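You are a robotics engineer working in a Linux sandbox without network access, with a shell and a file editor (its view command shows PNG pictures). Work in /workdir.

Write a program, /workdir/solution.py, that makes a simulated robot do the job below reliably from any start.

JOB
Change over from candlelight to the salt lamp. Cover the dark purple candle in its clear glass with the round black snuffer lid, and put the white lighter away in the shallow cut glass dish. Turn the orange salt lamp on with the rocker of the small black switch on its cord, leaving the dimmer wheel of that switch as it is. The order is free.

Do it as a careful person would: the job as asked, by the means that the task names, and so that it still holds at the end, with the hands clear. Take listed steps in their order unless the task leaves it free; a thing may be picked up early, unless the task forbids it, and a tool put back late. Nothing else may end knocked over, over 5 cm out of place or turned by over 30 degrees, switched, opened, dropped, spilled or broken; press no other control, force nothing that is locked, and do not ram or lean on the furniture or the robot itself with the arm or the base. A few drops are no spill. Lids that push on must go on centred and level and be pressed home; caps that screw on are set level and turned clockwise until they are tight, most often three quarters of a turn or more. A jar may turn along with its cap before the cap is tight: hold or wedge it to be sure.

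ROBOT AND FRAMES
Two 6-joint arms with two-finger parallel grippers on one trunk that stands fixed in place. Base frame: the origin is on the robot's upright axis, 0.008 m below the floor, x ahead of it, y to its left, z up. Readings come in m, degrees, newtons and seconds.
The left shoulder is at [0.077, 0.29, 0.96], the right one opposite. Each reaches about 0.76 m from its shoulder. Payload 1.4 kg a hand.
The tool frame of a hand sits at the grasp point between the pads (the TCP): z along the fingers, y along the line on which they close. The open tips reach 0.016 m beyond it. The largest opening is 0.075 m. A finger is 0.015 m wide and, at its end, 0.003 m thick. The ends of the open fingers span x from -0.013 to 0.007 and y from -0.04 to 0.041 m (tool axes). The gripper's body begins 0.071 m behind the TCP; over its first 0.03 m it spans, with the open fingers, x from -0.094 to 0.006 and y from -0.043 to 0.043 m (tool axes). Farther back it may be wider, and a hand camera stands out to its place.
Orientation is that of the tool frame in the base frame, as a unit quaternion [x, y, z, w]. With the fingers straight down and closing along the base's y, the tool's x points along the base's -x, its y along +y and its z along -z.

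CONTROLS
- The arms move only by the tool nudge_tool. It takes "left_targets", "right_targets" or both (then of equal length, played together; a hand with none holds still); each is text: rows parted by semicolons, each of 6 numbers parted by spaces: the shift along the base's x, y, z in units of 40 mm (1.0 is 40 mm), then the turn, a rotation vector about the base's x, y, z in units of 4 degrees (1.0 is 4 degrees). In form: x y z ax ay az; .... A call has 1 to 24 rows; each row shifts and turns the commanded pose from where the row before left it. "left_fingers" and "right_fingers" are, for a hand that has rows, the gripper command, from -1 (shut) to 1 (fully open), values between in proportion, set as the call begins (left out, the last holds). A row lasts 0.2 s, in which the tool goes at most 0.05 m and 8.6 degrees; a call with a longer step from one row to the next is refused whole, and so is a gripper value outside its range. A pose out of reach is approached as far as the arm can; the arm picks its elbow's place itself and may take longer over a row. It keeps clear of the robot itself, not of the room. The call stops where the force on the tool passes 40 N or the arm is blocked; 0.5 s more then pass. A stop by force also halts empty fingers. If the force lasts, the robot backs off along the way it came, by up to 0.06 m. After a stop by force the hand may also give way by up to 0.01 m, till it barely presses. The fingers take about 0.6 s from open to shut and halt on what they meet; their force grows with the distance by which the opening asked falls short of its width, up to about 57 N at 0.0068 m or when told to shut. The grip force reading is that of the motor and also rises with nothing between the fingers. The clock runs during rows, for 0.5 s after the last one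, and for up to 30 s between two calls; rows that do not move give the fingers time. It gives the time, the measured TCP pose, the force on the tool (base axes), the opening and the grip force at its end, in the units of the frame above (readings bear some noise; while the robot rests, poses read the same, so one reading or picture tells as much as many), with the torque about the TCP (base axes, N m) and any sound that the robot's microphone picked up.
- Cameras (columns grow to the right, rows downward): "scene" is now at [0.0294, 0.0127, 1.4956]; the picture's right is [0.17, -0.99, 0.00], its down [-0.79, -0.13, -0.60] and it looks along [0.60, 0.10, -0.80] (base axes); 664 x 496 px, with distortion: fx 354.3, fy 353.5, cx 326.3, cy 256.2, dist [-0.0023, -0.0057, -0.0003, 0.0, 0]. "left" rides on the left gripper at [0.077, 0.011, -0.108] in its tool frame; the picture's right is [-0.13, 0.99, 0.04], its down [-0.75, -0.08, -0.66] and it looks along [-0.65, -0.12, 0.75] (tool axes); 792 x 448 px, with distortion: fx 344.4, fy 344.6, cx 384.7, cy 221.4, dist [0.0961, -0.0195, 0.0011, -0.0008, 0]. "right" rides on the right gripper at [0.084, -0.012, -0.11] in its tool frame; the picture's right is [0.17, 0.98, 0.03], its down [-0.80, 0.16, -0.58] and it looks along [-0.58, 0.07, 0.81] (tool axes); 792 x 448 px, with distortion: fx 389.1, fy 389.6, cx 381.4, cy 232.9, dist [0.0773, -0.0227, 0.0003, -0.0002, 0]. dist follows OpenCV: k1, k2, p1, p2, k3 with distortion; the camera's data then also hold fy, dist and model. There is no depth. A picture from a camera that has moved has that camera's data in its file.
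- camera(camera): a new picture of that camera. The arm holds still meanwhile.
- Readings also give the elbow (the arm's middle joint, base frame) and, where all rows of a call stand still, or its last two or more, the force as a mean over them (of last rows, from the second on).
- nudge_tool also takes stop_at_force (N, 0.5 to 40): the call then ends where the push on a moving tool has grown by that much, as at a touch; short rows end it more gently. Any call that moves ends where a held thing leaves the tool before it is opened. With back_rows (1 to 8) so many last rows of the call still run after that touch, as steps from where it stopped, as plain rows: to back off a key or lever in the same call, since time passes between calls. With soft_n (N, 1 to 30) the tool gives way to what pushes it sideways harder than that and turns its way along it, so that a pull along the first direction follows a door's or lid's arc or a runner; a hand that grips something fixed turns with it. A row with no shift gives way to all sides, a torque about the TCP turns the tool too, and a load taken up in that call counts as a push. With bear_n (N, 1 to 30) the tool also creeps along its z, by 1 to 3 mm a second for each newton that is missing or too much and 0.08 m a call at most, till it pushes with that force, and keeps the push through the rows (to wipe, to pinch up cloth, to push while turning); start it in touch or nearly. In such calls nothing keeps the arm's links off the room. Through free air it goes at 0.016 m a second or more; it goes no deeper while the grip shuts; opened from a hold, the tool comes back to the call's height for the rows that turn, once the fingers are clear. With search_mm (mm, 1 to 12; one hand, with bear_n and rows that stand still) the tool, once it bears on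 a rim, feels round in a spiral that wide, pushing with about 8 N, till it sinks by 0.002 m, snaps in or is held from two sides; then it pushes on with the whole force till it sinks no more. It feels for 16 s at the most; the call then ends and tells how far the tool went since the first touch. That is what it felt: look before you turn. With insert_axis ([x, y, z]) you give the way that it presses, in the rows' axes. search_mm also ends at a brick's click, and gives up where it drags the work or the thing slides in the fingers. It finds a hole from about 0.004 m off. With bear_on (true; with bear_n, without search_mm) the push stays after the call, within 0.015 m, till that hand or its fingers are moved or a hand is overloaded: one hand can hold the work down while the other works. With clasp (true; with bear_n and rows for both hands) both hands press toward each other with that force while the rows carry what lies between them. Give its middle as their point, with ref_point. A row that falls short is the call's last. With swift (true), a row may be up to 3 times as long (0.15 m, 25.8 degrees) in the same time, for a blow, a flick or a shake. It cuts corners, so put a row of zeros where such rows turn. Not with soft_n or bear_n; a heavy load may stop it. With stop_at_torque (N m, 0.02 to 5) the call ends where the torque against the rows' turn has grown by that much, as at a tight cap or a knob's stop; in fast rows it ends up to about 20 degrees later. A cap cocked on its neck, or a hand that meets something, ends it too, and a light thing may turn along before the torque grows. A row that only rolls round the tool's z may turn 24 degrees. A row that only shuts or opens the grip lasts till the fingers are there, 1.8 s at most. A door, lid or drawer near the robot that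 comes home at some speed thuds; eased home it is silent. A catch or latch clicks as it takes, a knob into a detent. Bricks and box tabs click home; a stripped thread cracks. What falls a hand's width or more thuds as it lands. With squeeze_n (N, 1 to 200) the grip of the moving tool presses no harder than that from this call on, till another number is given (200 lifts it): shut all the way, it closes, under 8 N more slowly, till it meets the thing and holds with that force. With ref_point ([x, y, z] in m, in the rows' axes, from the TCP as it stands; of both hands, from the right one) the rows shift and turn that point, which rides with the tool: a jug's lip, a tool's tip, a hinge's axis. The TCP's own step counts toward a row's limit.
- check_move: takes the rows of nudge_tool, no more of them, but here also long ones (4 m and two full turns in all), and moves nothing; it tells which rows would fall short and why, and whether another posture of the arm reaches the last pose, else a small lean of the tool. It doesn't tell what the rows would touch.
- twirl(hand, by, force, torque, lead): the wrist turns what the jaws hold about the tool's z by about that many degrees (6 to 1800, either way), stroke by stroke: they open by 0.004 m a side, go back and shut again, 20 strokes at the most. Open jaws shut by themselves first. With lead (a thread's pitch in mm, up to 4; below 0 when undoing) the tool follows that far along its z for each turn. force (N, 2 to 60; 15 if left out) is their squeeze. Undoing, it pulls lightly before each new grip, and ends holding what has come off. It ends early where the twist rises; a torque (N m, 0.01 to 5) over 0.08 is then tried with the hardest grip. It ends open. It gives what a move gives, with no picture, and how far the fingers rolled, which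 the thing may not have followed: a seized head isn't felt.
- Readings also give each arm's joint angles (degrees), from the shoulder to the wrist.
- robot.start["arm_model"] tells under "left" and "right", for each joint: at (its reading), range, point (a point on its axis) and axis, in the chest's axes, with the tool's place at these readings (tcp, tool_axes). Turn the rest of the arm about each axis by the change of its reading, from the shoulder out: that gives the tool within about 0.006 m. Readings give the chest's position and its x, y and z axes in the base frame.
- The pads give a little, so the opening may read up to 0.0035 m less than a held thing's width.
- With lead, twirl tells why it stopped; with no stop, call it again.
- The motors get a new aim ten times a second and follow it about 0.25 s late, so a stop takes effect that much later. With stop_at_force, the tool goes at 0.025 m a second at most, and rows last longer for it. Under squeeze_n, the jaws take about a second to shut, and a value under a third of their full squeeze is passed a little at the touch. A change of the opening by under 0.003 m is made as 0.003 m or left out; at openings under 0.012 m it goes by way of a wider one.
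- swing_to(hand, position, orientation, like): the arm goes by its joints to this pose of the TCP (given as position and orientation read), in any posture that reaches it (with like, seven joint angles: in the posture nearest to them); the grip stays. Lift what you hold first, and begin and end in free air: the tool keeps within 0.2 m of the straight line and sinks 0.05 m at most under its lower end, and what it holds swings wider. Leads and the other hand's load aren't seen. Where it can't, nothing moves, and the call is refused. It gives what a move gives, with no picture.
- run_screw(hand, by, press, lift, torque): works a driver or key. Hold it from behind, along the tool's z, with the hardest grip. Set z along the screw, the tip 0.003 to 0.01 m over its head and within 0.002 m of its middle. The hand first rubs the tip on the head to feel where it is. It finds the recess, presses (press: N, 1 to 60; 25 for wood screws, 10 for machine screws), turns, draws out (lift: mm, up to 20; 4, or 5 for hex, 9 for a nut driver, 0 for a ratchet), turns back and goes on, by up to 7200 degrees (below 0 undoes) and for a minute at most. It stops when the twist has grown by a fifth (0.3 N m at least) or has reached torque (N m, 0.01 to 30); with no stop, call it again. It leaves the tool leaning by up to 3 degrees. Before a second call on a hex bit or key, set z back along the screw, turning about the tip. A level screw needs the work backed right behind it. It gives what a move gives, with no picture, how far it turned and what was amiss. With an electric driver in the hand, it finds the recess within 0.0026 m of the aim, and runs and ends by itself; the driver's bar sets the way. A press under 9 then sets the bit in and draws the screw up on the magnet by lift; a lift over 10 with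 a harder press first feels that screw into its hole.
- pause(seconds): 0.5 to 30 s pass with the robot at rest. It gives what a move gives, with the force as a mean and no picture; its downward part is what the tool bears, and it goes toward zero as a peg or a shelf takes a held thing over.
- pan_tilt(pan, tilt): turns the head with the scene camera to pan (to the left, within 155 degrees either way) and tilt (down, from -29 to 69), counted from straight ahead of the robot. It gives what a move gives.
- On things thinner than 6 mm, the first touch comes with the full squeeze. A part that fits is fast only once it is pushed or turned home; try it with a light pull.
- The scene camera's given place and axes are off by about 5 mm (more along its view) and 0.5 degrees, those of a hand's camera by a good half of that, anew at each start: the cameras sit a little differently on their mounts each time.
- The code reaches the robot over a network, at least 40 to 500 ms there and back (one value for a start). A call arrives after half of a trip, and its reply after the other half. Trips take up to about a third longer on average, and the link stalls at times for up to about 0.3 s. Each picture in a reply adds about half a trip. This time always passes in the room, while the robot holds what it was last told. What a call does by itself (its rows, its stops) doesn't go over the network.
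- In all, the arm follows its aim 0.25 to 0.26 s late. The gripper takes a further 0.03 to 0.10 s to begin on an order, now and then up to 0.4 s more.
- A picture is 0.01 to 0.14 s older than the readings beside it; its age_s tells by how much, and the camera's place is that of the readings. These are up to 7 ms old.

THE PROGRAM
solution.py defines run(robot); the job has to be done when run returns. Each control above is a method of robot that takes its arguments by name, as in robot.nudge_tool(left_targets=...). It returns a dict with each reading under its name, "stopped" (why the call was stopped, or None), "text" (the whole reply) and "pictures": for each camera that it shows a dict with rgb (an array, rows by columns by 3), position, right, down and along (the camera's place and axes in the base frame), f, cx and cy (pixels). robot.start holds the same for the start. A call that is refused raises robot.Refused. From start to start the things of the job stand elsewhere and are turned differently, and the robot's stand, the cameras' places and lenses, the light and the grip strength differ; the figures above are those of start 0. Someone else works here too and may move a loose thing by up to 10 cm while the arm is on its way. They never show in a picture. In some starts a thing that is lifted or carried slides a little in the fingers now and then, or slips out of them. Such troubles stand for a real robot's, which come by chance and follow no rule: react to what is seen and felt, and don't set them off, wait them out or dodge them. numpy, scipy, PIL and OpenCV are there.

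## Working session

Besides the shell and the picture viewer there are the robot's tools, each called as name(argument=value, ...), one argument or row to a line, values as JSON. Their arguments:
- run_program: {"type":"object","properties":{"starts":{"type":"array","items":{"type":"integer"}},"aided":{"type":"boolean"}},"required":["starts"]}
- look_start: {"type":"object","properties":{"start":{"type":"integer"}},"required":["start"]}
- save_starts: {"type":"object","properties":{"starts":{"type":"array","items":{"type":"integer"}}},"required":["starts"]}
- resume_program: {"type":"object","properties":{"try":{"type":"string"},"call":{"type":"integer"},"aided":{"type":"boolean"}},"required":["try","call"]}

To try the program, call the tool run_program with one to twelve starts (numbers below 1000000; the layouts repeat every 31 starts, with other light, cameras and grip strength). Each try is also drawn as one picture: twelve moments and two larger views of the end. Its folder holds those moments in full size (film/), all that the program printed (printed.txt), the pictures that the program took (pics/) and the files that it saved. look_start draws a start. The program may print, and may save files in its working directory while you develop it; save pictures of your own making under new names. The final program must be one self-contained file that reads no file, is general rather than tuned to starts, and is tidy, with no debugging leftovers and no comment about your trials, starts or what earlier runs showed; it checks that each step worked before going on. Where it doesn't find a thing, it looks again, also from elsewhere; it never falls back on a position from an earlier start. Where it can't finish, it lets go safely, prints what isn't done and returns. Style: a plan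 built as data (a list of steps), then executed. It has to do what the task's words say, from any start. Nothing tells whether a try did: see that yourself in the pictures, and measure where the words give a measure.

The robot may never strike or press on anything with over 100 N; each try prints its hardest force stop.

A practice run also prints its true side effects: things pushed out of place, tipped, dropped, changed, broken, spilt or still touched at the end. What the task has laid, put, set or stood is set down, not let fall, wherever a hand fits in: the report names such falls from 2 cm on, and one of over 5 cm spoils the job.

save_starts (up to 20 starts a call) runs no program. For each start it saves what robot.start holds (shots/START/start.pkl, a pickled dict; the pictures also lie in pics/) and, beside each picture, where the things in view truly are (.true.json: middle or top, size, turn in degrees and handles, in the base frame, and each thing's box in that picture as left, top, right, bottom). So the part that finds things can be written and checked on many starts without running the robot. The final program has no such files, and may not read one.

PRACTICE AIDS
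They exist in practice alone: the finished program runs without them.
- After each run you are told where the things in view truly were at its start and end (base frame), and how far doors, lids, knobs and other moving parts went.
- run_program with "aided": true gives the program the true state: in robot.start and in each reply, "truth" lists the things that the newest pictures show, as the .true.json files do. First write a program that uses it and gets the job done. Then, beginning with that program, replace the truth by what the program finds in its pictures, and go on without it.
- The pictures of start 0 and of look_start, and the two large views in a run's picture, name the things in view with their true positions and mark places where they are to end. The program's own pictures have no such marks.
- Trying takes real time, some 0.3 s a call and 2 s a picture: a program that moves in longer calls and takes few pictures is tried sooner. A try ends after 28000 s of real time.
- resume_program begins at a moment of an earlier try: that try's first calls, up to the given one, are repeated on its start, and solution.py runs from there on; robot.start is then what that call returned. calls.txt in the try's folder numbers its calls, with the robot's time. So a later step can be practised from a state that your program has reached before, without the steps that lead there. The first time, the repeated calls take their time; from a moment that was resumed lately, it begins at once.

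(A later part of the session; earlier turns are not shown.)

```bash
cd /workdir && python3 dev/story.py runs/010_start9 34
```

```text
34 r [0.3347 -0.043 1.0341] [-2.3 0.1 1.4] [0.4 -0 0.5] [0 0 0] F [0.7 1.8 0.5] 0.075   
36 r [0.4894 -0.064 1.108] [0.5 2.9 -5.9] [-0.7 0.3 0.3] [0 0 0] F [4.5 1.5 2.9] 0.075   
37 v15 find lamp [0.7893 -0.1258 0.7558 0] 15 0.4
37 v15 find candle [0.6243 -0.106 0.7558 0] 15 0.3
37 v15 find lid [0.4998 0.027 0.7558 0] 15 0.3
37 v15 find dish [0.6038 0.1014 0.7558 31.5] 15 0.8
37 v15 find lighter [0.6978 -0.0293 0.7558 153.4] 15 0.7
37 v15 find switch [0.7167 -0.1945 0.7558 130.9] 15 0.4
37 v15 plan_taking s=right c=3.0 t=34 q=[37 50 83 12 2 -3] 0.0
38 r [0.4947 0.0227 0.8394] [4.1 -2.3 8.9] [0.6 -0.4 -1] [0 0 0] F [-0.9 -1 1.1] 0.0399   
39 v16 sight_offset lid [-1.8 0.8 -0.8] [0.4998 0.027 0.7558 0] 0.0
40 r [0.4928 0.0235 0.8006] [4.2 0.1 8.3] [0.8 -0.3 -0.3] [0 0 0] F [0.7 -0.5 2.4] 0.0399   
41 r [0.4928 0.0235 0.8006] [-1.3 0.6 -0.7] [-0.1 -0 0.1] [-4.2 -0.1 -8.3] F [-2.5 -2.5 2.9] 0.0399   
42 r [0.4928 0.0235 0.8006] [-1.1 -0.2 -0.6] [-0.1 -0 0.1] [-2.9 -0.6 -7.5] F [-2.6 -1.5 2.1] 0.0399   
43 r [0.4928 0.0235 0.8006] [-1.4 -0.1 -1.4] [-0.1 0.1 0.2] [-1.8 -0.4 -6.9] F [-7.7 -5.9 1.6] 0.0399   
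44 r [0.4928 0.0235 0.8006] [-1.1 0.1 -1.7] [-0.3 -0.1 0.1] [-0.4 -0.3 -5.5] F [-5.1 -4.2 0.4] 0.0399   
45 r [0.4928 0.0235 0.8006] [-0 1 -0.3] [-0 0.1 -0.1] [0.7 -0.4 -3.8] F [-4.8 -3.4 1.3] 0.0399   
46 r [0.4928 0.0235 0.7836] [1.9 2.4 3.1] [0.1 -0.1 -0.2] [0.7 -0.4 -3.8] F [-0.1 0.4 1.8] 0.0399   
47 r [0.4928 0.0235 0.7836] [0.2 0.3 -0.5] [0 -0 -0.1] [-1.3 -2.8 -6.9] F [4.4 2.6 -0.5] 0.0399   
49 r [0.4928 0.0235 0.8386] [-5.9 -5.3 -20] [-1.3 1.8 -0.2] [-1.3 -2.8 -6.9] F [-4.7 -3.3 -2.9] 0.0155  *lid [0.501 0.021 0.803] y-89 t2  
49 v16 cheapest s=right c=2.5 t=34 q=[19 56 55 35 -1 1] 0.0
50 r [0.6178 -0.1081 0.8993] [0.6 0.9 2.1] [0.3 -0.6 0.3] [0 0 0] F [-7.3 -2.3 -2] 0.0155  *lid [0.633 -0.108 0.89] y-110 t1  
51 v17 sight_offset candle None [0.6243 -0.106 0.7558 0] 0.0
51  *lid [0.632 -0.108 0.89] y-110 t1  
52 r [0.6559 -0.0312 0.9726] [-0 -5.5 0.1] [0.3 0.5 -0.5] [0 0 0] F [-6.8 -4.8 -0.8] 0.0155  *lid [0.673 -0.04 0.964] y-14 t65  
54  *lid [0.54 -0.166 0.829] y-125 t25  
55 r [0.5174 -0.1867 0.8166] [0.5 2.7 1.9] [-0.6 -0.6 1.1] [0 0 0] F [-7.3 0.7 0] 0.0155  *lid [0.521 -0.18 0.803] y-173 t47  
56 v19 find candle [0.6256 -0.105 0.7558 0] 2 0.0
57 r [0.6178 -0.1081 0.8993] [-1.5 -3.4 0.6] [0.1 -0 -0.6] [0 0 0] F [-8.2 -4 -2.5] 0.0155  *lid [0.631 -0.112 0.888] y-111 t8  
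58 r [0.6191 -0.1071 0.8673] [-0.1 -2.1 7.1] [0.3 -0.1 -0.4] [0 0 0] F [-0.1 -1.2 1.2] 0.0155  *lid [0.634 -0.109 0.863] y-111 t8  
59 r [0.6191 -0.1071 0.8673] [-0.8 0.3 -1.9] [-0 -0 -0.1] [0.1 2.1 -7.1] F [-8.9 -3.5 -0.5] 0.0155  *lid [0.634 -0.107 0.854] y-110 t8  
60 r [0.6191 -0.1071 0.8673] [-0.4 -0 -2.9] [-0.1 0.1 -0.1] [0.9 1.8 -5.2] F [-7.6 -3.2 -0.9] 0.0155  *lid [0.634 -0.107 0.853] y-110 t8  
61 r [0.6191 -0.1071 0.8673] [1.2 1.3 0.8] [0.2 -0.3 0.1] [1.3 1.8 -2.2] F [-11.4 -4 -3] 0.0155  *lid [0.635 -0.106 0.857] y-110 t8  
62 r [0.6191 -0.1071 0.8673] [-0.4 0.7 -1.1] [-0.1 0.3 0.2] [0.1 0.4 -3] F [-9 -3.2 -1.1] 0.0155  *lid [0.634 -0.107 0.855] y-110 t7  
63 r [0.6191 -0.1071 0.8673] [-0.6 0.1 -3.3] [-0.3 0.3 0.2] [0.5 -0.3 -1.9] F [-11.4 -2.2 -1.2] 0.0155  *lid [0.634 -0.107 0.852] y-110 t7  
64 r [0.6191 -0.1071 0.8573] [0.9 0.8 2.7] [-0.1 -0.1 0.3] [0.5 -0.3 -1.9] F [1.9 0.6 1.1] 0.0155  *lid [0.635 -0.107 0.848] y-110 t8  
65  *lid [0.637 -0.106 0.844] y-110 t0  
66 r [0.6191 -0.1071 0.9123] [1.9 1.3 3] [0.2 -0.9 0.2] [0.5 -0.3 -1.9] F [-10.5 -4.4 -3.4] 0.0275   
67 r [0.6709 -0.152 0.8943] [-0.3 3.5 5.3] [-0 -0.3 -0.3] [0 0 0] F [-8.5 -1.7 -1.9] 0.0275   
69 r [0.6369 -0.1051 0.9362] [-0.1 3.2 -8.1] [-0.3 0.7 0.6] [0 0 0] F [3 0.6 -0.5] 0.0275   
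70 v21 find lid [0.6281 -0.1032 0.8318 0] 2 0.0
70 v21 plan_taking s=left c=10002.0 t=25 q=[-27 87 14 105 -0 179] 0.1
70 v21 plan_slide s=left c=5.7 t=54 q=[-28 78 43 7 17 -68] t=[-140 -0] 2.0
71 r [0.2678 -0.3446 1.0262] [1.3 -0.5 1.9] [0.2 -0.3 -0] [0 0 0] F [0 1.6 -0.2] 0.0275   
72 l [0.6763 -0.0187 0.8365] [1.7 4.2 2.6] [0.1 -0.1 0] [0 0 0] F [-5.3 2.8 1.3] 0.0   
73 v22 sight_offset lighter [-1.2 -1.4 -2] [0.6978 -0.0293 0.7558 153.4] 0.0
74 l [0.6751 -0.0201 0.7875] [2.8 1.2 7.8] [-0 -0.3 -0.1] [0 0 0] F [-2 2.7 1.4] 0.0   
75 l [0.6751 -0.0201 0.7875] [1.4 -0.6 2.8] [-0.2 -0.3 -0.2] [-2.8 -1.2 -7.8] F [2.1 -0.7 2.1] 0.0   
76 l [0.6751 -0.0201 0.7875] [-0.6 0.2 -3.7] [0.2 0.1 0.2] [-4.2 -0.6 -10.6] F [-6.4 3.8 2.1] 0.0   
77 l [0.6751 -0.0201 0.7875] [-0.8 0.6 -4] [0.2 0.2 0.1] [-3.6 -0.7 -6.9] F [0.9 -0.3 -0.3] 0.0   
78 l [0.6751 -0.0201 0.7875] [-0.9 0.6 -5.7] [0.1 0.1 0.3] [-2.8 -1.4 -3] F [0.8 0.3 -0.5] 0.0   
79 l [0.6751 -0.0201 0.7875] [-2.7 -0.8 -6] [-0.1 0.5 -0.2] [-1.9 -2 2.8] F [0.2 -0.4 -1.2] 0.0   
80 l [0.6751 -0.0201 0.7735] [0.9 -2.7 11] [-0.6 -0.3 -0.2] [-1.9 -2 2.8] F [3.5 -2.2 -0.4] 0.0   
81 l [0.5351 -0.0201 0.7735] [0.7 1.4 -3.8] [0.2 0.6 0.1] [-1.9 -2 2.8] F [6.4 -4.9 -4.4] 0.0  *lighter [0.7 -0.03 0.761] y150 t0  
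82 l [0.5351 -0.0201 0.8285] [-2.7 0.2 -10.3] [0.5 1.1 -0.2] [-1.9 -2 2.8] F [1.1 0.4 -3.4] 0.0   
83 l [0.5756 -0.0277 0.8327] [0.5 -5.1 6.1] [0.1 -0.7 -0.1] [0 0 0] F [-6.9 1.5 1.1] 0.0   
86 l [0.6319 0.0161 0.8411] [3.5 4.4 5.7] [-0.2 -0.2 0.6] [0 0 0] F [-14 6.8 -0.3] 0.0   
87 v24 find lighter [0.6905 -0.0243 0.7558 149.4] 2 0.1
87 v24 plan_taking s=left c=10002.0 t=25 q=[-27 87 14 105 1 -177] 0.1
87 v24 plan_slide s=left c=5.5 t=54 q=[-28 82 35 11 17 -68] t=[-154 -0] 2.0
89 l [0.6841 -0.0215 0.8365] [2.4 0.9 7.8] [0 -0.6 -0.2] [0 0 0] F [-8.6 5 1.3] 0.0   
90 v25 sight_offset lighter [-0.8 -5.8 -3] [0.6905 -0.0243 0.7558 149.4] 0.0
91 l [0.6833 -0.0273 0.7864] [1.8 2.2 6] [0.3 -0.2 -0.2] [0 0 0] F [-11.2 7.4 2.9] 0.0   
92 l [0.6833 -0.0273 0.7864] [-0.2 -0.4 -0.4] [-0.2 0.2 0.1] [-1.8 -2.2 -6] F [-8.4 5.4 1.3] 0.0   
93 l [0.6833 -0.0273 0.7724] [1.3 -1.1 4.5] [-0.4 -0.1 0.1] [-1.8 -2.2 -6] F [-5.9 4 2.8] 0.0  *lighter [0.701 -0.03 0.761] y150 t0  
94 l [0.5293 -0.0273 0.7724] [7.5 -2.9 -3.7] [-0.7 -0.9 1] [-1.8 -2.2 -6] F [3.8 -2.5 -1.7] 0.0  *lighter [0.693 -0.03 0.761] y150 t0  
95 l [0.5293 -0.0273 0.8274] [1.4 -0.6 -14.4] [0.3 0.4 0.7] [-1.8 -2.2 -6] F [2.5 -0.8 -2.8] 0.0   
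96 l [0.5291 -0.1105 0.799] [4 0 5.4] [-0.2 -0.7 0.6] [0 0 0] F [-6.5 5.4 0.9] 0.0   
99 l [0.533 -0.0514 0.8426] [-0.2 1.8 -10] [0.3 0.7 0.2] [0 0 0] F [1.4 -1.9 -1.1] 0.0   
100 v27 find lighter [0.408 -0.0432 0.7558 85.4] 2 0.1
100 v27 plan_taking s=right c=4.4 t=38 q=[29 37 112 8 31 -50] 0.1
101 l [0.2698 0.3162 1.028] [2.2 -1 0.9] [0.5 -0.2 -0.8] [0 0 0] F [3.2 -1.5 2.2] 0.0   
102 r [0.4075 -0.0503 0.8281] [3.5 -3 3.7] [-0.1 -0.2 -0.6] [0 0 0] F [-0.8 -1.4 1.8] 0.0437   
103 v28 sight_offset lighter None [0.408 -0.0432 0.7558 85.4] 0.0
104 r [0.3657 -0.0905 0.8318] [1.1 -0.3 2.9] [0.5 -0.4 -0.4] [0 0 0] F [-4.1 -5.1 0.9] 0.0437   
106 r [0.3708 0.0212 0.834] [-1.6 2 2.9] [0 -0.5 0.8] [0 0 0] F [3.6 2 0.6] 0.0437   
107 v30 find lighter [0.2728 0.0487 0.7558 335.3] 2 0.1
107 v30 plan_taking s=left c=2.1 t=25 q=[-52 22 134 0 12 -25] 0.1
108 r [0.2678 -0.3446 1.0262] [2.9 1.7 0.3] [0.2 -0.2 -0] [0 0 0] F [2.9 -0.2 2.2] 0.0437   
109 l [0.2676 0.0511 0.8288] [1.9 0.9 3] [-0.3 -0.1 0.2] [0 0 0] F [2.3 -1.1 1.1] 0.0443   
110 v31 sight_offset lighter None [0.2728 0.0487 0.7558 335.3] 0.0
111 l [0.317 -0.0398 0.8035] [-1.1 -2.3 2.8] [-0.1 -0.6 -0.9] [0 0 0] F [-2.2 2.8 1.4] 0.0443   
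114 l [0.2309 0.0749 0.8735] [1.7 1.4 -3.7] [0.5 0.1 0.7] [0 0 0] F [0.9 -0.2 -1.5] 0.0443   
115 v33 find lighter None 2 0.0
117 l [0.285 0.0693 0.8823] [-3.7 -2.8 -3.3] [0.5 1 -0.8] [0 0 0] F [2.9 -1.8 -0.9] 0.0443   
119 l [0.183 0.0569 0.9604] [2.6 -1.6 -2.8] [-0 0.5 0.7] [0 0 0] F [1.1 0.6 -0.9] 0.0443   
121 l [0.393 0.1278 0.9202] [-0.7 -3 3.2] [-0.2 -0.7 -0.1] [0 0 0] F [-1.1 -0.3 -1.6] 0.0443   
122 v36 find lighter [0.6763 -0.0249 0.7558 149.8] 3 0.2
122 v36 plan_taking s=right c=10.6 t=46 q=[30 79 33 28 -27 43] 0.1
122 v36 plan_slide s=left c=5.2 t=54 q=[-28 76 47 5 17 -68] t=[-140 -0] 2.1
124 l [0.67 -0.022 0.8365] [-2.6 -4.4 6] [0.2 -0 -0.7] [0 0 0] F [-5.5 3.8 1.2] 0.0   
125 v37 sight_offset lighter [2.5 -6.3 0.5] [0.6763 -0.0249 0.7558 149.8] 0.0
126 l [0.6724 -0.0283 0.7899] [0.8 0.1 3.1] [0.3 0.2 -0.3] [0 0 0] F [-11.8 6.9 2.5] 0.0   
127 l [0.6724 -0.0283 0.7899] [3 -1.3 5] [-0.4 -0.8 -0.1] [-0.8 -0.1 -3.1] F [1.3 -0.1 1] 0.0   
128 l [0.6724 -0.0283 0.7899] [0.6 -0.4 0.7] [-0.2 -0.1 0.3] [-3.8 1.2 -8.1] F [-6.6 4.7 2.8] 0.0   
129 l [0.6724 -0.0283 0.7759] [-0.9 0.5 1.6] [0 0.3 0.3] [-3.8 1.2 -8.1] F [0.6 0.4 0.5] 0.0   
130 l [0.5324 -0.0283 0.7759] [3.3 0.3 -6.9] [-0.2 -0.3 1] [-3.8 1.2 -8.1] F [2.5 0.7 -0.8] 0.0  *lighter [0.686 -0.029 0.761] y149 t0  
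131 l [0.5324 -0.0283 0.8309] [-1.6 1.7 -15.6] [0.7 0.7 0.7] [-3.8 1.2 -8.1] F [3.7 -1.9 -2.2] 0.0   
132 l [0.5286 -0.111 0.799] [3.7 -0.7 5.2] [-0.5 -0.7 0.4] [0 0 0] F [-7.2 7 0.3] 0.0   
135 l [0.5326 -0.052 0.8426] [0.4 -0.1 -10.6] [0.2 0.6 0.1] [0 0 0] F [5.6 -5.2 -2] 0.0   
136 v39 find lighter [0.4102 -0.0466 0.7558 95.9] 2 0.1
136 v39 plan_taking s=left c=3.7 t=25 q=[-42 49 85 23 -13 27] 0.1
137 l [0.4084 -0.0411 0.8288] [-1.9 -3 -6.2] [0.7 0.1 -0.7] [0 0 0] F [3.9 -4.2 -0.5] 0.0441   
138 v40 sight_offset lighter None [0.4102 -0.0466 0.7558 95.9] 0.0
139 l [0.4258 -0.1193 0.8747] [-1.2 -0.8 -7.3] [0.7 0.7 -0.4] [0 0 0] F [-1.6 0.3 -0.7] 0.0441   
142 l [0.3164 -0.0269 0.7763] [2.8 -1.1 2.8] [-1 -0.2 0.7] [0 0 0] F [-2.3 6.2 0.9] 0.0441   
143 v42 find lighter [0.2983 -0.0573 0.7558 105.8] 2 0.1
143 v42 plan_taking s=left c=2.1 t=25 q=[-54 37 108 10 -9 18] 0.1
144 l [0.2968 -0.0518 0.8288] [-2.4 -2.5 -5.2] [0.8 -0.2 -0.5] [0 0 0] F [2.9 -4.6 -1.5] 0.0441   
145 v43 sight_offset lighter None [0.2983 -0.0573 0.7558 105.8] 0.0
146 l [0.2794 0.0228 0.8435] [-0.5 -2.3 0.3] [0.2 -0.6 -0.7] [0 0 0] F [-4.8 0.7 0.5] 0.0441   
149 l [0.3845 -0.093 0.8691] [2.6 1.4 3.3] [-0.5 0.1 0.4] [0 0 0] F [-2.9 4 -0.2] 0.0441   
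150 v45 find lighter [0.2882 0.0562 0.7558 157.5] 2 0.1
150 v45 plan_taking s=left c=2.1 t=25 q=[-49 23 133 1 11 -24] 0.1
151 l [0.2829 0.0584 0.8288] [-3.5 -3.6 -2.4] [0.7 0.3 -1] [0 0 0] F [1 -4.4 -0.3] 0.0441   
152 v46 sight_offset lighter None [0.2882 0.0562 0.7558 157.5] 0.0
153 l [0.3337 -0.0262 0.8035] [-0 -1.4 1.7] [0 -0.9 -0.4] [0 0 0] F [-3.9 3.4 1] 0.0441   
156 l [0.242 0.084 0.8735] [2.1 1.6 -5.9] [0.6 0.1 0.8] [0 0 0] F [2.1 -0.1 -1.6] 0.0441   
157 v48 find lighter [0.2254 0.0524 0.7558 37.6] 2 0.1
157 v48 plan_taking s=left c=2.4 t=25 q=[-48 26 125 31 -26 95] 0.1
158 l [0.23 0.0559 0.8288] [-1.4 -2.9 -1.9] [0.5 0.2 -0.1] [0 0 0] F [0.3 -2.8 -0.3] 0.0441   
159 v49 sight_offset lighter None [0.2254 0.0524 0.7558 37.6] 0.0
160 l [0.2615 0.1012 0.8429] [0.7 1.3 0.5] [-0.2 0.1 0.1] [0 0 0] F [-0.5 3.1 0.8] 0.0441   
162 l [0.1884 0.1009 0.8444] [38.7 12.4 2] [-40.1 -34.2 60] [0 0 0] F [-0.2 1.7 0.6] 0.0441   
163 v51 find lighter [0.184 0.2121 0.7558 326] 2 0.1
163 v51 plan_taking s=right c=4.6 t=38 q=[69 63 60 47 37 -74] 0.1
165 l [0.2698 0.3162 1.028] [41.3 16.4 -1] [-4.8 -15.4 76.6] [0 0 0] F [-0.7 -0.8 -3.2] 0.0441   
167 r [0.1899 0.2081 0.8281] [14.1 -67.4 90.9] [-3.9 -9.9 -2.4] [0 0 0] F [-3.8 -7.7 -1.1] 0.0437   
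168 v52 sight_offset lighter None [0.184 0.2121 0.7558 326] 0.0
170 l [0.2698 0.3162 1.028] [57.7 26 2] [-7.7 -20.6 104.3] [0 0 0] F [1.9 -0.9 0.8] 0.0441   
171 r [0.1776 0.1287 0.7938] [10.7 -62.4 91.5] [1.2 -10.7 -1.2] [0 0 0] F [0.1 0.3 1.4] 0.0437   
174 r [0.2263 0.2729 0.8429] [-25.1 -127.9 90.9] [-1.9 -17.3 45] [0 0 0] F [-3.6 -5.8 -0.9] 0.0437   
175 v54 find lighter None 2 0.1
176 r [0.2678 -0.3446 1.0262] [-71 353 -10.3] [8.1 11.2 91.7] [0 0 0] F [0.8 0.3 -0.1] 0.0437   
178 l [0.1498 0.174 0.9466] [77.1 124.4 56.9] [-3.4 -30.2 45.6] [0 0 0] F [0.9 1.1 1.7] 0.0441   
181 l [0.2132 0.1507 0.8365] [75.7 119.9 56.5] [1.7 -27.9 47.1] [0 0 0] F [0.6 1.8 1.5] 0.0441   
183 l [0.332 0.2738 0.925] [54.4 125.4 45.5] [6.6 -2.7 80.9] [0 0 0] F [-6.4 -1.3 -1.4] 0.0441   
184 v57 find lighter [0.4324 0.0435 0.7558 39.1] 3 0.2
```

```bash
cd /workdir && wc -l src/*.py dev/*.py && cat src/a_core.py src/b_views.py
```

```text
   109 src/a_core.py
   305 src/b_views.py
   247 src/c_things.py
   176 src/d_space.py
   172 src/e_motion.py
   172 src/f_eyes.py
   176 src/g_plans.py
    87 src/h_job.py
    25 dev/base0.py
    77 dev/base1.py
     7 dev/calls.py
    78 dev/feas.py
    31 dev/fingerfit.py
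    36 dev/fingerfit2.py
    37 dev/fiterr.py
    51 dev/lib.py
    46 dev/logger.py
    38 dev/p1.py
    24 dev/story.py
    70 dev/survey0.py
    23 dev/t2.py
    13 dev/t3.py
    10 dev/t4.py
    18 dev/t5.py
    18 dev/t6.py
    10 dev/t7.py
     9 dev/t8.py
    11 dev/t9.py
     4 dev/x1.py
    17 dev/x2.py
  2097 total
from copy import copy
from typing import Callable, NamedTuple

import cv2
import numpy as np
from scipy import ndimage
from scipy.sparse.csgraph import dijkstra
from scipy.spatial.transform import Rotation, Slerp

# ---------------------------------------------------------------------------
# Arm geometry. Joints: base yaw, shoulder, elbow, wrist pitch, wrist yaw, roll.
# ---------------------------------------------------------------------------

SIDES = ("left", "right")
ARM_BASE = {"left": np.array([0.06, 0.3, 0.9602]), "right": np.array([0.06, -0.3, 0.9602])}
UPPER_ARM, FOREARM, FOREARM_BEND = 0.264, np.hypot(0.245, 0.06), np.arctan2(0.06, 0.245)
JOINT_LOW = np.array([-140, -80, 24, -86, -80, -115])
JOINT_HIGH = np.array([140, 115, 165, 86, 80, 115])
FOLDED = np.array([0.0, -10, 103, 78, 0, 0])
FULL_OPENING, TIP = 0.075, 0.016
UP = np.array([0.0, 0.0, 1.0])


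def turn(axis, degrees):
    """Rotation matrices about base axis 0, 1 or 2."""
    angle = np.radians(np.asarray(degrees, float))
    i, j = (axis + 1) % 3, (axis + 2) % 3
    R = np.zeros(angle.shape + (3, 3))
    R[..., axis, axis] = 1
    R[..., i, i] = R[..., j, j] = np.cos(angle)
    R[..., j, i], R[..., i, j] = np.sin(angle), -np.sin(angle)
    return R


def heading(degrees):
    return turn(2, degrees)[..., 0]


def bearing(v):
    return np.degrees(np.arctan2(v[..., 1], v[..., 0]))


def wrap(degrees, period=360):
    return (degrees + period / 2) % period - period / 2


def norm(v):
    return np.linalg.norm(v, axis=-1)


def unit(v):
    return v / (norm(v)[..., None] + 1e-12)


def rotate(R, v):
    return (R @ np.asarray(v, float)[..., None])[..., 0]


def rotvec(R):
    return Rotation.from_matrix(R).as_rotvec(degrees=True)


def spin(vector):
    return Rotation.from_rotvec(vector, degrees=True).as_matrix()


def mesh(*axes):
    return [a.ravel() for a in np.meshgrid(*axes, indexing="ij")]


def links(side, q):
    """Elbow, wrist, wrist yaw joint, TCP and tool axes at joint angles q."""
    R = turn(2, q[..., 0])
    shoulder = ARM_BASE[side] + R @ [0.02, 0, 0]
    R = R @ turn(1, q[..., 1])
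    elbow = shoulder + R @ [0, 0, UPPER_ARM]
    R = R @ turn(1, q[..., 2] - 90)
    wrist = elbow + R @ [0.245, 0, 0.06]
    R = R @ turn(1, q[..., 3])
    knuckle = wrist + R @ [0.074, 0, 0.04]
    centre = wrist + R @ [0.074, 0, 0]
    R = R @ turn(2, q[..., 4]) @ turn(1, 90) @ turn(2, q[..., 5])
    return elbow, wrist, knuckle, centre + R @ [0.044, 0, 0.1663], R


def forward(side, q):
    return links(side, q)[3:]


def inverse(side, p, R):
    """Joint angles for tool poses; a pose out of reach gets a straight elbow."""
    centre = p - R @ [0.044, 0, 0.1663] - ARM_BASE[side]
    yaw = bearing(centre)
    local = turn(2, -yaw) @ R
    x, z = local[..., 0], local[..., 2]
    pitch = np.arctan2(-z[..., 2], z[..., 0])
    out = norm(centre[..., :2]) - 0.02 - 0.074 * np.cos(pitch)
    up = centre[..., 2] + 0.074 * np.sin(pitch)
    cosine = (out ** 2 + up ** 2 - UPPER_ARM ** 2 - FOREARM ** 2) / (2 * UPPER_ARM * FOREARM)
    bend = np.arccos(np.clip(cosine, -1, 1))
    rise = np.arctan2(up, out) + np.arctan2(FOREARM * np.sin(bend),
                                            UPPER_ARM + FOREARM * np.cos(bend))
    elbow = bend + FOREARM_BEND
    under = np.stack([-np.sin(pitch), 0 * pitch, -np.cos(pitch)], -1)
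    roll = np.arctan2((np.cross(under, x) * z).sum(-1), (under * x).sum(-1))
    return np.degrees(np.stack([np.radians(yaw), np.pi / 2 - rise, elbow, pitch + rise - elbow,
                                np.arcsin(np.clip(z[..., 1], -1, 1)), roll], -1))


# ---------------------------------------------------------------------------
# Pictures, and the calibration of arms and cameras from them.
# ---------------------------------------------------------------------------

# Outline of a finger as its hand's camera sees it (tool axes, y from the pad).
FINGER_EDGE = np.array([[-0.043, 0, -0.04], [-0.0124, 0, 0.0092], [0.0012, 0, 0.016],
                        [0.0055, 0, 0.016], [0.0055, 0.0032, 0.016],
                        [0.004, 0.0086, -0.0082], [0.004, 0.0239, -0.045]])
FINGER_ROOT = np.array([[0.005, 0.028, -0.052], [0.005, 0.028, -0.095], [-0.06, 0, -0.07]])
CARRIAGE = np.array([[0.006, y, z] for y, z in
                     [(-0.065, -0.06), (0.065, -0.06), (0.065, -0.1), (-0.065, -0.1)]])

# A camera's corrections: joint offsets, shift of the arm, shift and turn of the mount.
OFFSETS, SHIFT, MOUNT_SHIFT, MOUNT_TURN = slice(0, 6), slice(6, 9), slice(9, 12), slice(12, 15)
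HAND_SPREAD = np.r_[1, 1.5, 1.5, 3, 3, 3, [0.012] * 3, 0.002, 0.002, 0.004, [0.3] * 3]
SCENE_SPREAD = np.r_[[0] * 9, 0.003, 0.003, 0.006, [0.5] * 3]
PLAY_SPREAD = np.array([0.15, 0.05, 0.05, 0.1, 0.1, 0.1])


def blur(image, sigma):
    return cv2.GaussianBlur(image.astype(np.float32), (0, 0), sigma)


def disc(radius):
    size = 2 * int(round(radius)) + 1
    return cv2.getStructuringElement(cv2.MORPH_ELLIPSE, (size, size))


def sample(image, pixels):
    """Bilinear values of an image at any array of pixel places; zero outside."""
    flat = pixels.reshape(-1, 2).astype(np.float32)
    table = np.resize(flat, (len(flat) // 512 + 1, 512, 2))
    values = cv2.remap(image, table, None, cv2.INTER_LINEAR)
    return values.reshape((-1,) + image.shape[2:])[:len(flat)].reshape(
        pixels.shape[:-1] + image.shape[2:])


class Lens:
    def __init__(self, picture):
        self.focal = np.array([picture["f"], picture.get("fy", picture["f"])])
        self.middle = np.array([picture["cx"], picture["cy"]])
        self.dist = picture.get("dist", np.zeros(5))
        self.shape = picture["rgb"].shape[:2]

    def pixels(self, local):
        depth = np.maximum(local[..., 2], 1e-3)
        x, y = local[..., 0] / depth, local[..., 1] / depth
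        k1, k2, p1, p2, _ = self.dist
        r2 = np.minimum(x * x + y * y, 2.5)
        xy = np.clip(x * y, -1, 1)
        gain = 1 + r2 * (k1 + k2 * r2)
        u = x * gain + 2 * p1 * xy + p2 * (r2 + 2 * np.minimum(x * x, 2.5))
        v = y * gain + 2 * p2 * xy + p1 * (r2 + 2 * np.minimum(y * y, 2.5))
        return np.clip(np.stack([u, v], -1) * self.focal + self.middle, -5000, 5000)


class HandCamera(Lens):
    def __init__(self, start, side):
        picture = start["pictures"][side]
        super().__init__(picture)
        tool = Rotation.from_quat(start[side + "_orientation"]).as_matrix()
        self.place = (np.array(picture["position"]) - start[side + "_position"]) @ tool
        self.axes = tool.T @ np.array([picture[k] for k in ("right", "down", "along")]).T

    def unmasked(self, opening, load=()):
        """The part of the picture that neither the gripper nor its load hides."""
        finger = np.r_[FINGER_EDGE, FINGER_ROOT] + [0, opening / 2, 0]
        outlines = [self.pixels((part - self.place) @ self.axes).astype(np.int32)
                    for part in (finger, finger * [1, -1, 1], CARRIAGE)]
        if len(load):
            outlines.append(cv2.convexHull(
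                self.pixels((load - self.place) @ self.axes).astype(np.int32)))
        mask = np.ones(self.shape, np.uint8)
        for outline in outlines:
            cv2.fillPoly(mask, [outline], 0)
        return cv2.erode(mask, disc(6)).astype(np.float32)

    def align(self, views):
        """Corrects the camera's place by where the open fingers show; returns the shift."""
        mean = blur(np.mean([v.rgb.max(2) / v.rgb.mean() for v in views], 0), 1.2)
        points, normals = [], []
        for sign in (1, -1):
            edge = (FINGER_EDGE + [0, FULL_OPENING / 2, 0]) * [1, sign, 1]
            edge = (edge - self.place) @ self.axes
            for a, b, count in zip(edge, edge[1:], (10, 4, 1, 4, 8, 10)):
                along = unit(self.pixels(b) - self.pixels(a))
                points += [a + (b - a) * (k + 0.5) / count for k in range(count)]
                normals += [sign * 1.5 * np.array([along[1], -along[0]])] * count
        shift = np.zeros(3)
        for span, count in ((0.013, 27), (0.0015, 13)):
            shifts = shift + np.stack(mesh(*[np.linspace(-span, span, count)] * 3), -1)
            at = self.pixels(np.array(points) - shifts[:, None])
            shift = shifts[(sample(mean, at + normals) - sample(mean, at - normals)).sum(1).argmax()]
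        self.place = self.place + self.axes @ shift
        return shift


class View(Lens):
    """One picture with the best estimate of where it was taken from."""

    def __init__(self, camera, picture, joints=None, give=0):
        super().__init__(picture)
        self.camera, self.joints, self.give = camera, joints, give
        self.rgb = np.asarray(picture["rgb"])
        self.given = (np.array(picture["position"]),
                      np.array([picture[k] for k in ("right", "down", "along")]).T)
        self.position, self.axes = self.given
        self.play, self.channels = np.zeros(6), {}
        self.free = np.ones(self.shape, np.float32)
        self.light = blur(self.rgb @ np.float32([0.4, 0.45, 0.15]), 0.6)

    def pose(self, fix, play):
        position, axes = self.given
        position, axes = position + axes @ fix[MOUNT_SHIFT], axes @ spin(fix[MOUNT_TURN])
        if self.joints is None:
            return position, axes
        true_joints = self.joints + self.give + fix[OFFSETS] + play
        p, R = forward(self.camera, np.array([self.joints, true_joints]))
        change = R[1] @ R[0].T
        return p[1] + fix[SHIFT] + change @ (position - p[0]), change @ axes

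    def project(self, points):
        return self.pixels((points - self.position) @ self.axes)

    def sees(self, points):
        return sample(self.free, self.project(points)) > 0.99

    def outline(self, points):
        return cv2.convexHull(self.project(points).astype(np.int32))

    def past(self, screens):
        """The same view without what these sets of corner points hide."""
        view = copy(self)
        view.free = self.free.copy()
        for corners in screens:
            if ((corners - self.position) @ self.axes)[:, 2].min() > 0.01:
                cv2.fillConvexPoly(view.free, self.outline(corners), 0)
        return view


class Grid:
    """A square raster lying level; rows run along y and columns along x."""

    def __init__(self, centre, half, cell):
        self.cell, self.size = cell, 2 * int(half / cell) + 1
        self.corner = np.array(centre[:2]) - cell * (self.size // 2)
        steps = np.arange(self.size) * cell
        self.xy = (np.stack(np.meshgrid(steps, steps), -1) + self.corner).astype(np.float32)

    def at(self, z):
        return np.dstack([self.xy, np.full(self.xy.shape[:2], z, np.float32)])

    def index(self, points):
        return (points[..., :2] - self.corner) / self.cell

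    def point(self, index, z):
        xy = self.corner + np.asarray(index) * self.cell
        return np.concatenate([xy, np.full(xy.shape[:-1] + (1,), z)], -1)


def texture_from_above(view, grid, z, scale):
    """The picture laid onto the table, reduced to its local contrast, and where it counts."""
    points = grid.at(z)
    at = view.project(points)
    valid = (sample(view.free, at) > 0.99) & (unit(points - view.position)[..., 2] < -0.45)
    light = np.log(sample(view.light, at) + 10) * valid
    fine = blur(light, 1) / (blur(valid, 1) + 1e-6)
    coarse = blur(light, scale) / (blur(valid, scale) + 1e-6)
    return np.tanh((fine - coarse) / 0.15) * valid, valid


def peak_offset(before, top, after):
    return 0.5 * (before - after) / min(before - 2 * top + after, -1e-6)


def match_views(views, pairs, grid, z, patch, search):
    """Places on the table that two views share: (view, view, ray in the first, in the second)."""
    size, flats, usable, corners = 2 * patch + 1, {}, {}, {}
    for i in {i for pair in pairs for i in pair}:
        flat, valid = texture_from_above(views[i], grid, z, patch / 2.5)
        usable[i] = cv2.boxFilter(valid.astype(np.float32), -1, (size, size),
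                                  borderType=cv2.BORDER_CONSTANT) > 0.9
        found = cv2.goodFeaturesToTrack(flat, 400, 0.003, patch, blockSize=patch,
                                        mask=usable[i].astype(np.uint8))
        corners[i] = [] if found is None else found[:, 0].astype(int)
        flats[i] = np.pad(flat, patch + search)
    matches = []
    for i, j in pairs:
        for x, y in corners[i]:
            if not usable[j][y, x]:
                continue
            template = flats[i][y + search:y + search + size, x + search:x + search + size]
            window = flats[j][y:y + 2 * search + size, x:x + 2 * search + size]
            fit = cv2.matchTemplate(window, template, cv2.TM_CCOEFF_NORMED)
            _, best, _, (u, v) = cv2.minMaxLoc(fit)
            if best > 0.65 and 0 < u < 2 * search and 0 < v < 2 * search:
                there = (x + u - search + peak_offset(*fit[v, u - 1:u + 2]),
                         y + v - search + peak_offset(*fit[v - 1:v + 2, u]))
                matches.append((i, j, *[(grid.point(at, z) - w.position) @ w.axes
                                        for w, at in ((views[i], (x, y)), (views[j], there))]))
    return matches


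class Calibration:
    """Finds the table's height and the errors of arms and cameras that make the pictures agree."""

    def __init__(self, table):
        self.table = table
        self.fix = {camera: np.zeros(15) for camera in SIDES + ("scene",)}
        self.tips, self.views, self.matches = {}, [], []

    def place(self, view):
        view.position, view.axes = view.pose(self.fix[view.camera], view.play)

    def pin_fingers(self, side, camera, views):
        """Notes where the point between the fingertips lies in the camera's axes."""
        given = ([0, 0, TIP] - camera.place) @ camera.axes
        self.fix[side][MOUNT_SHIFT] = shift = camera.align(views)
        self.tips[side] = given, given - shift

    def add(self, views, centre, half, stages):
        """Takes in new views; a stage is (cell, patch, search, tolerance)."""
        first, kept = len(self.views), self.matches
        self.views += views
        for view in views:
            self.place(view)
        pairs = [(j, i) for j in range(first, len(self.views)) for i in range(j)]
        for cell, patch, search, tolerance in stages:
            grid = Grid(centre, half, cell)
            self.matches = kept + match_views(self.views, pairs, grid, self.table, patch, search)
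            if len(self.matches) > len(kept):
                self.adjust(tolerance)

    def adjust(self, tolerance):
        """Robust Gauss-Newton steps; the unknowns are counted in their expected spreads."""
        views, cameras = self.views, list(self.fix)
        one, two, ray_one, ray_two = map(np.array, zip(*self.matches))
        spread = np.r_[HAND_SPREAD, HAND_SPREAD, SCENE_SPREAD, 0.05, np.tile(PLAY_SPREAD, len(views))]
        now = np.concatenate([self.fix[c] for c in cameras] + [[0]] + [v.play for v in views])
        x = np.divide(now, spread, out=np.zeros(len(now)), where=spread > 0)
        owned = [np.r_[15 * cameras.index(v.camera) + np.arange(15), 46 + 6 * k + np.arange(6)]
                 for k, v in enumerate(views)]
        rough = np.array([v.camera == "scene" for v in views])
        noise = tolerance + 0.001 * (rough[one] | rough[two])

        def pose(k, x):
            values = (x * spread)[owned[k]]
            return views[k].pose(values[:15], values[15:])

        def landing(index, rays, poses, rates, table):
            """Where rays meet the table, their slopes, and the place's derivatives."""
            position = np.array([p for p, _ in poses])[index]
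            d = rotate(np.array([axes for _, axes in poses])[index], rays)
            slope, drop = d[:, :2] / d[:, 2:], table - position[:, 2:]
            onto = np.concatenate([np.broadcast_to(np.eye(2), (len(d), 2, 2)), -slope[..., None]], 2)
            lever = np.cross((d * drop / d[:, 2:])[:, None], onto)
            local = np.concatenate([onto, lever], 2) @ rates[index]
            jacobian = np.zeros((len(d), 2, len(x)), np.float32)
            np.put_along_axis(jacobian, np.array(owned)[index][:, None], local, 2)
            jacobian[:, :, 45] = slope * spread[45]
            return position[:, :2] + slope * drop, slope, jacobian

        def priors(x):
            rows = [x]
            for side, (given, seen) in self.tips.items():
                fix = (x * spread)[15 * cameras.index(side):][:15]
                miss = (given - fix[MOUNT_SHIFT]) @ spin(fix[MOUNT_TURN]) - seen
                rows.append(miss / [0.0001, 0.0001, 0.0003])
            return np.concatenate(rows)

        nudges = np.eye(len(x)) * 1e-3
        prior_rates = np.array([priors(x + n) - priors(x) for n in nudges]).T / 1e-3
        rates = np.zeros((len(views), 6, 21))
        for k in range(len(views)):
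            position, axes = pose(k, x)
            for column, n in enumerate(nudges[owned[k]]):
                moved, turned = pose(k, x + n)
                change = turned @ np.linalg.inv(axes)
                rates[k, :, column] = np.r_[moved - position, change[[2, 0, 1], [1, 2, 0]]] / 1e-3
        for width in (6, 4, 3, 2, 1.5, 1, 1, 1):
            poses, table = [pose(k, x) for k in range(len(views))], self.table + x[45] * spread[45]
            a, b = (landing(i, rays, poses, rates, table) for i, rays in ((one, ray_one), (two, ray_two)))
            along = unit(a[1] - b[1])
            frame = np.stack([along, along[:, ::-1] * [1, -1]], 1) / noise[:, None, None]
            miss, jacobian = rotate(frame, a[0] - b[0]), frame.astype(np.float32) @ (a[2] - b[2])
            # A match off the table's plane misses along the parallax, but still tells across it.
            weight = 0.1 / (1 + (np.c_[norm(miss), miss[:, 1]] / width) ** 2) ** 2
            jacobian = jacobian.reshape(-1, len(x))
            weighted = jacobian.T * weight.ravel()
            x = x - np.linalg.solve(weighted @ jacobian + prior_rates.T @ prior_rates,
                                    weighted @ miss.ravel() + prior_rates.T @ priors(x))
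        values = x * spread
        self.table += values[45]
        self.fix = {c: values[15 * k:15 * k + 15] for k, c in enumerate(cameras)}
        agreed = norm(miss) < 1.5
        self.support = np.bincount(np.r_[one[agreed], two[agreed]], minlength=len(views))
        for view, columns in zip(views, owned):
            view.play = values[columns[15:]]
            self.place(view)


SURVEY_STAGES = [(0.003, 14, 28, 0.008), (0.003, 12, 14, 0.004), (0.002, 10, 10, 0.002),
                 (0.001, 12, 6, 0.0008)]
```

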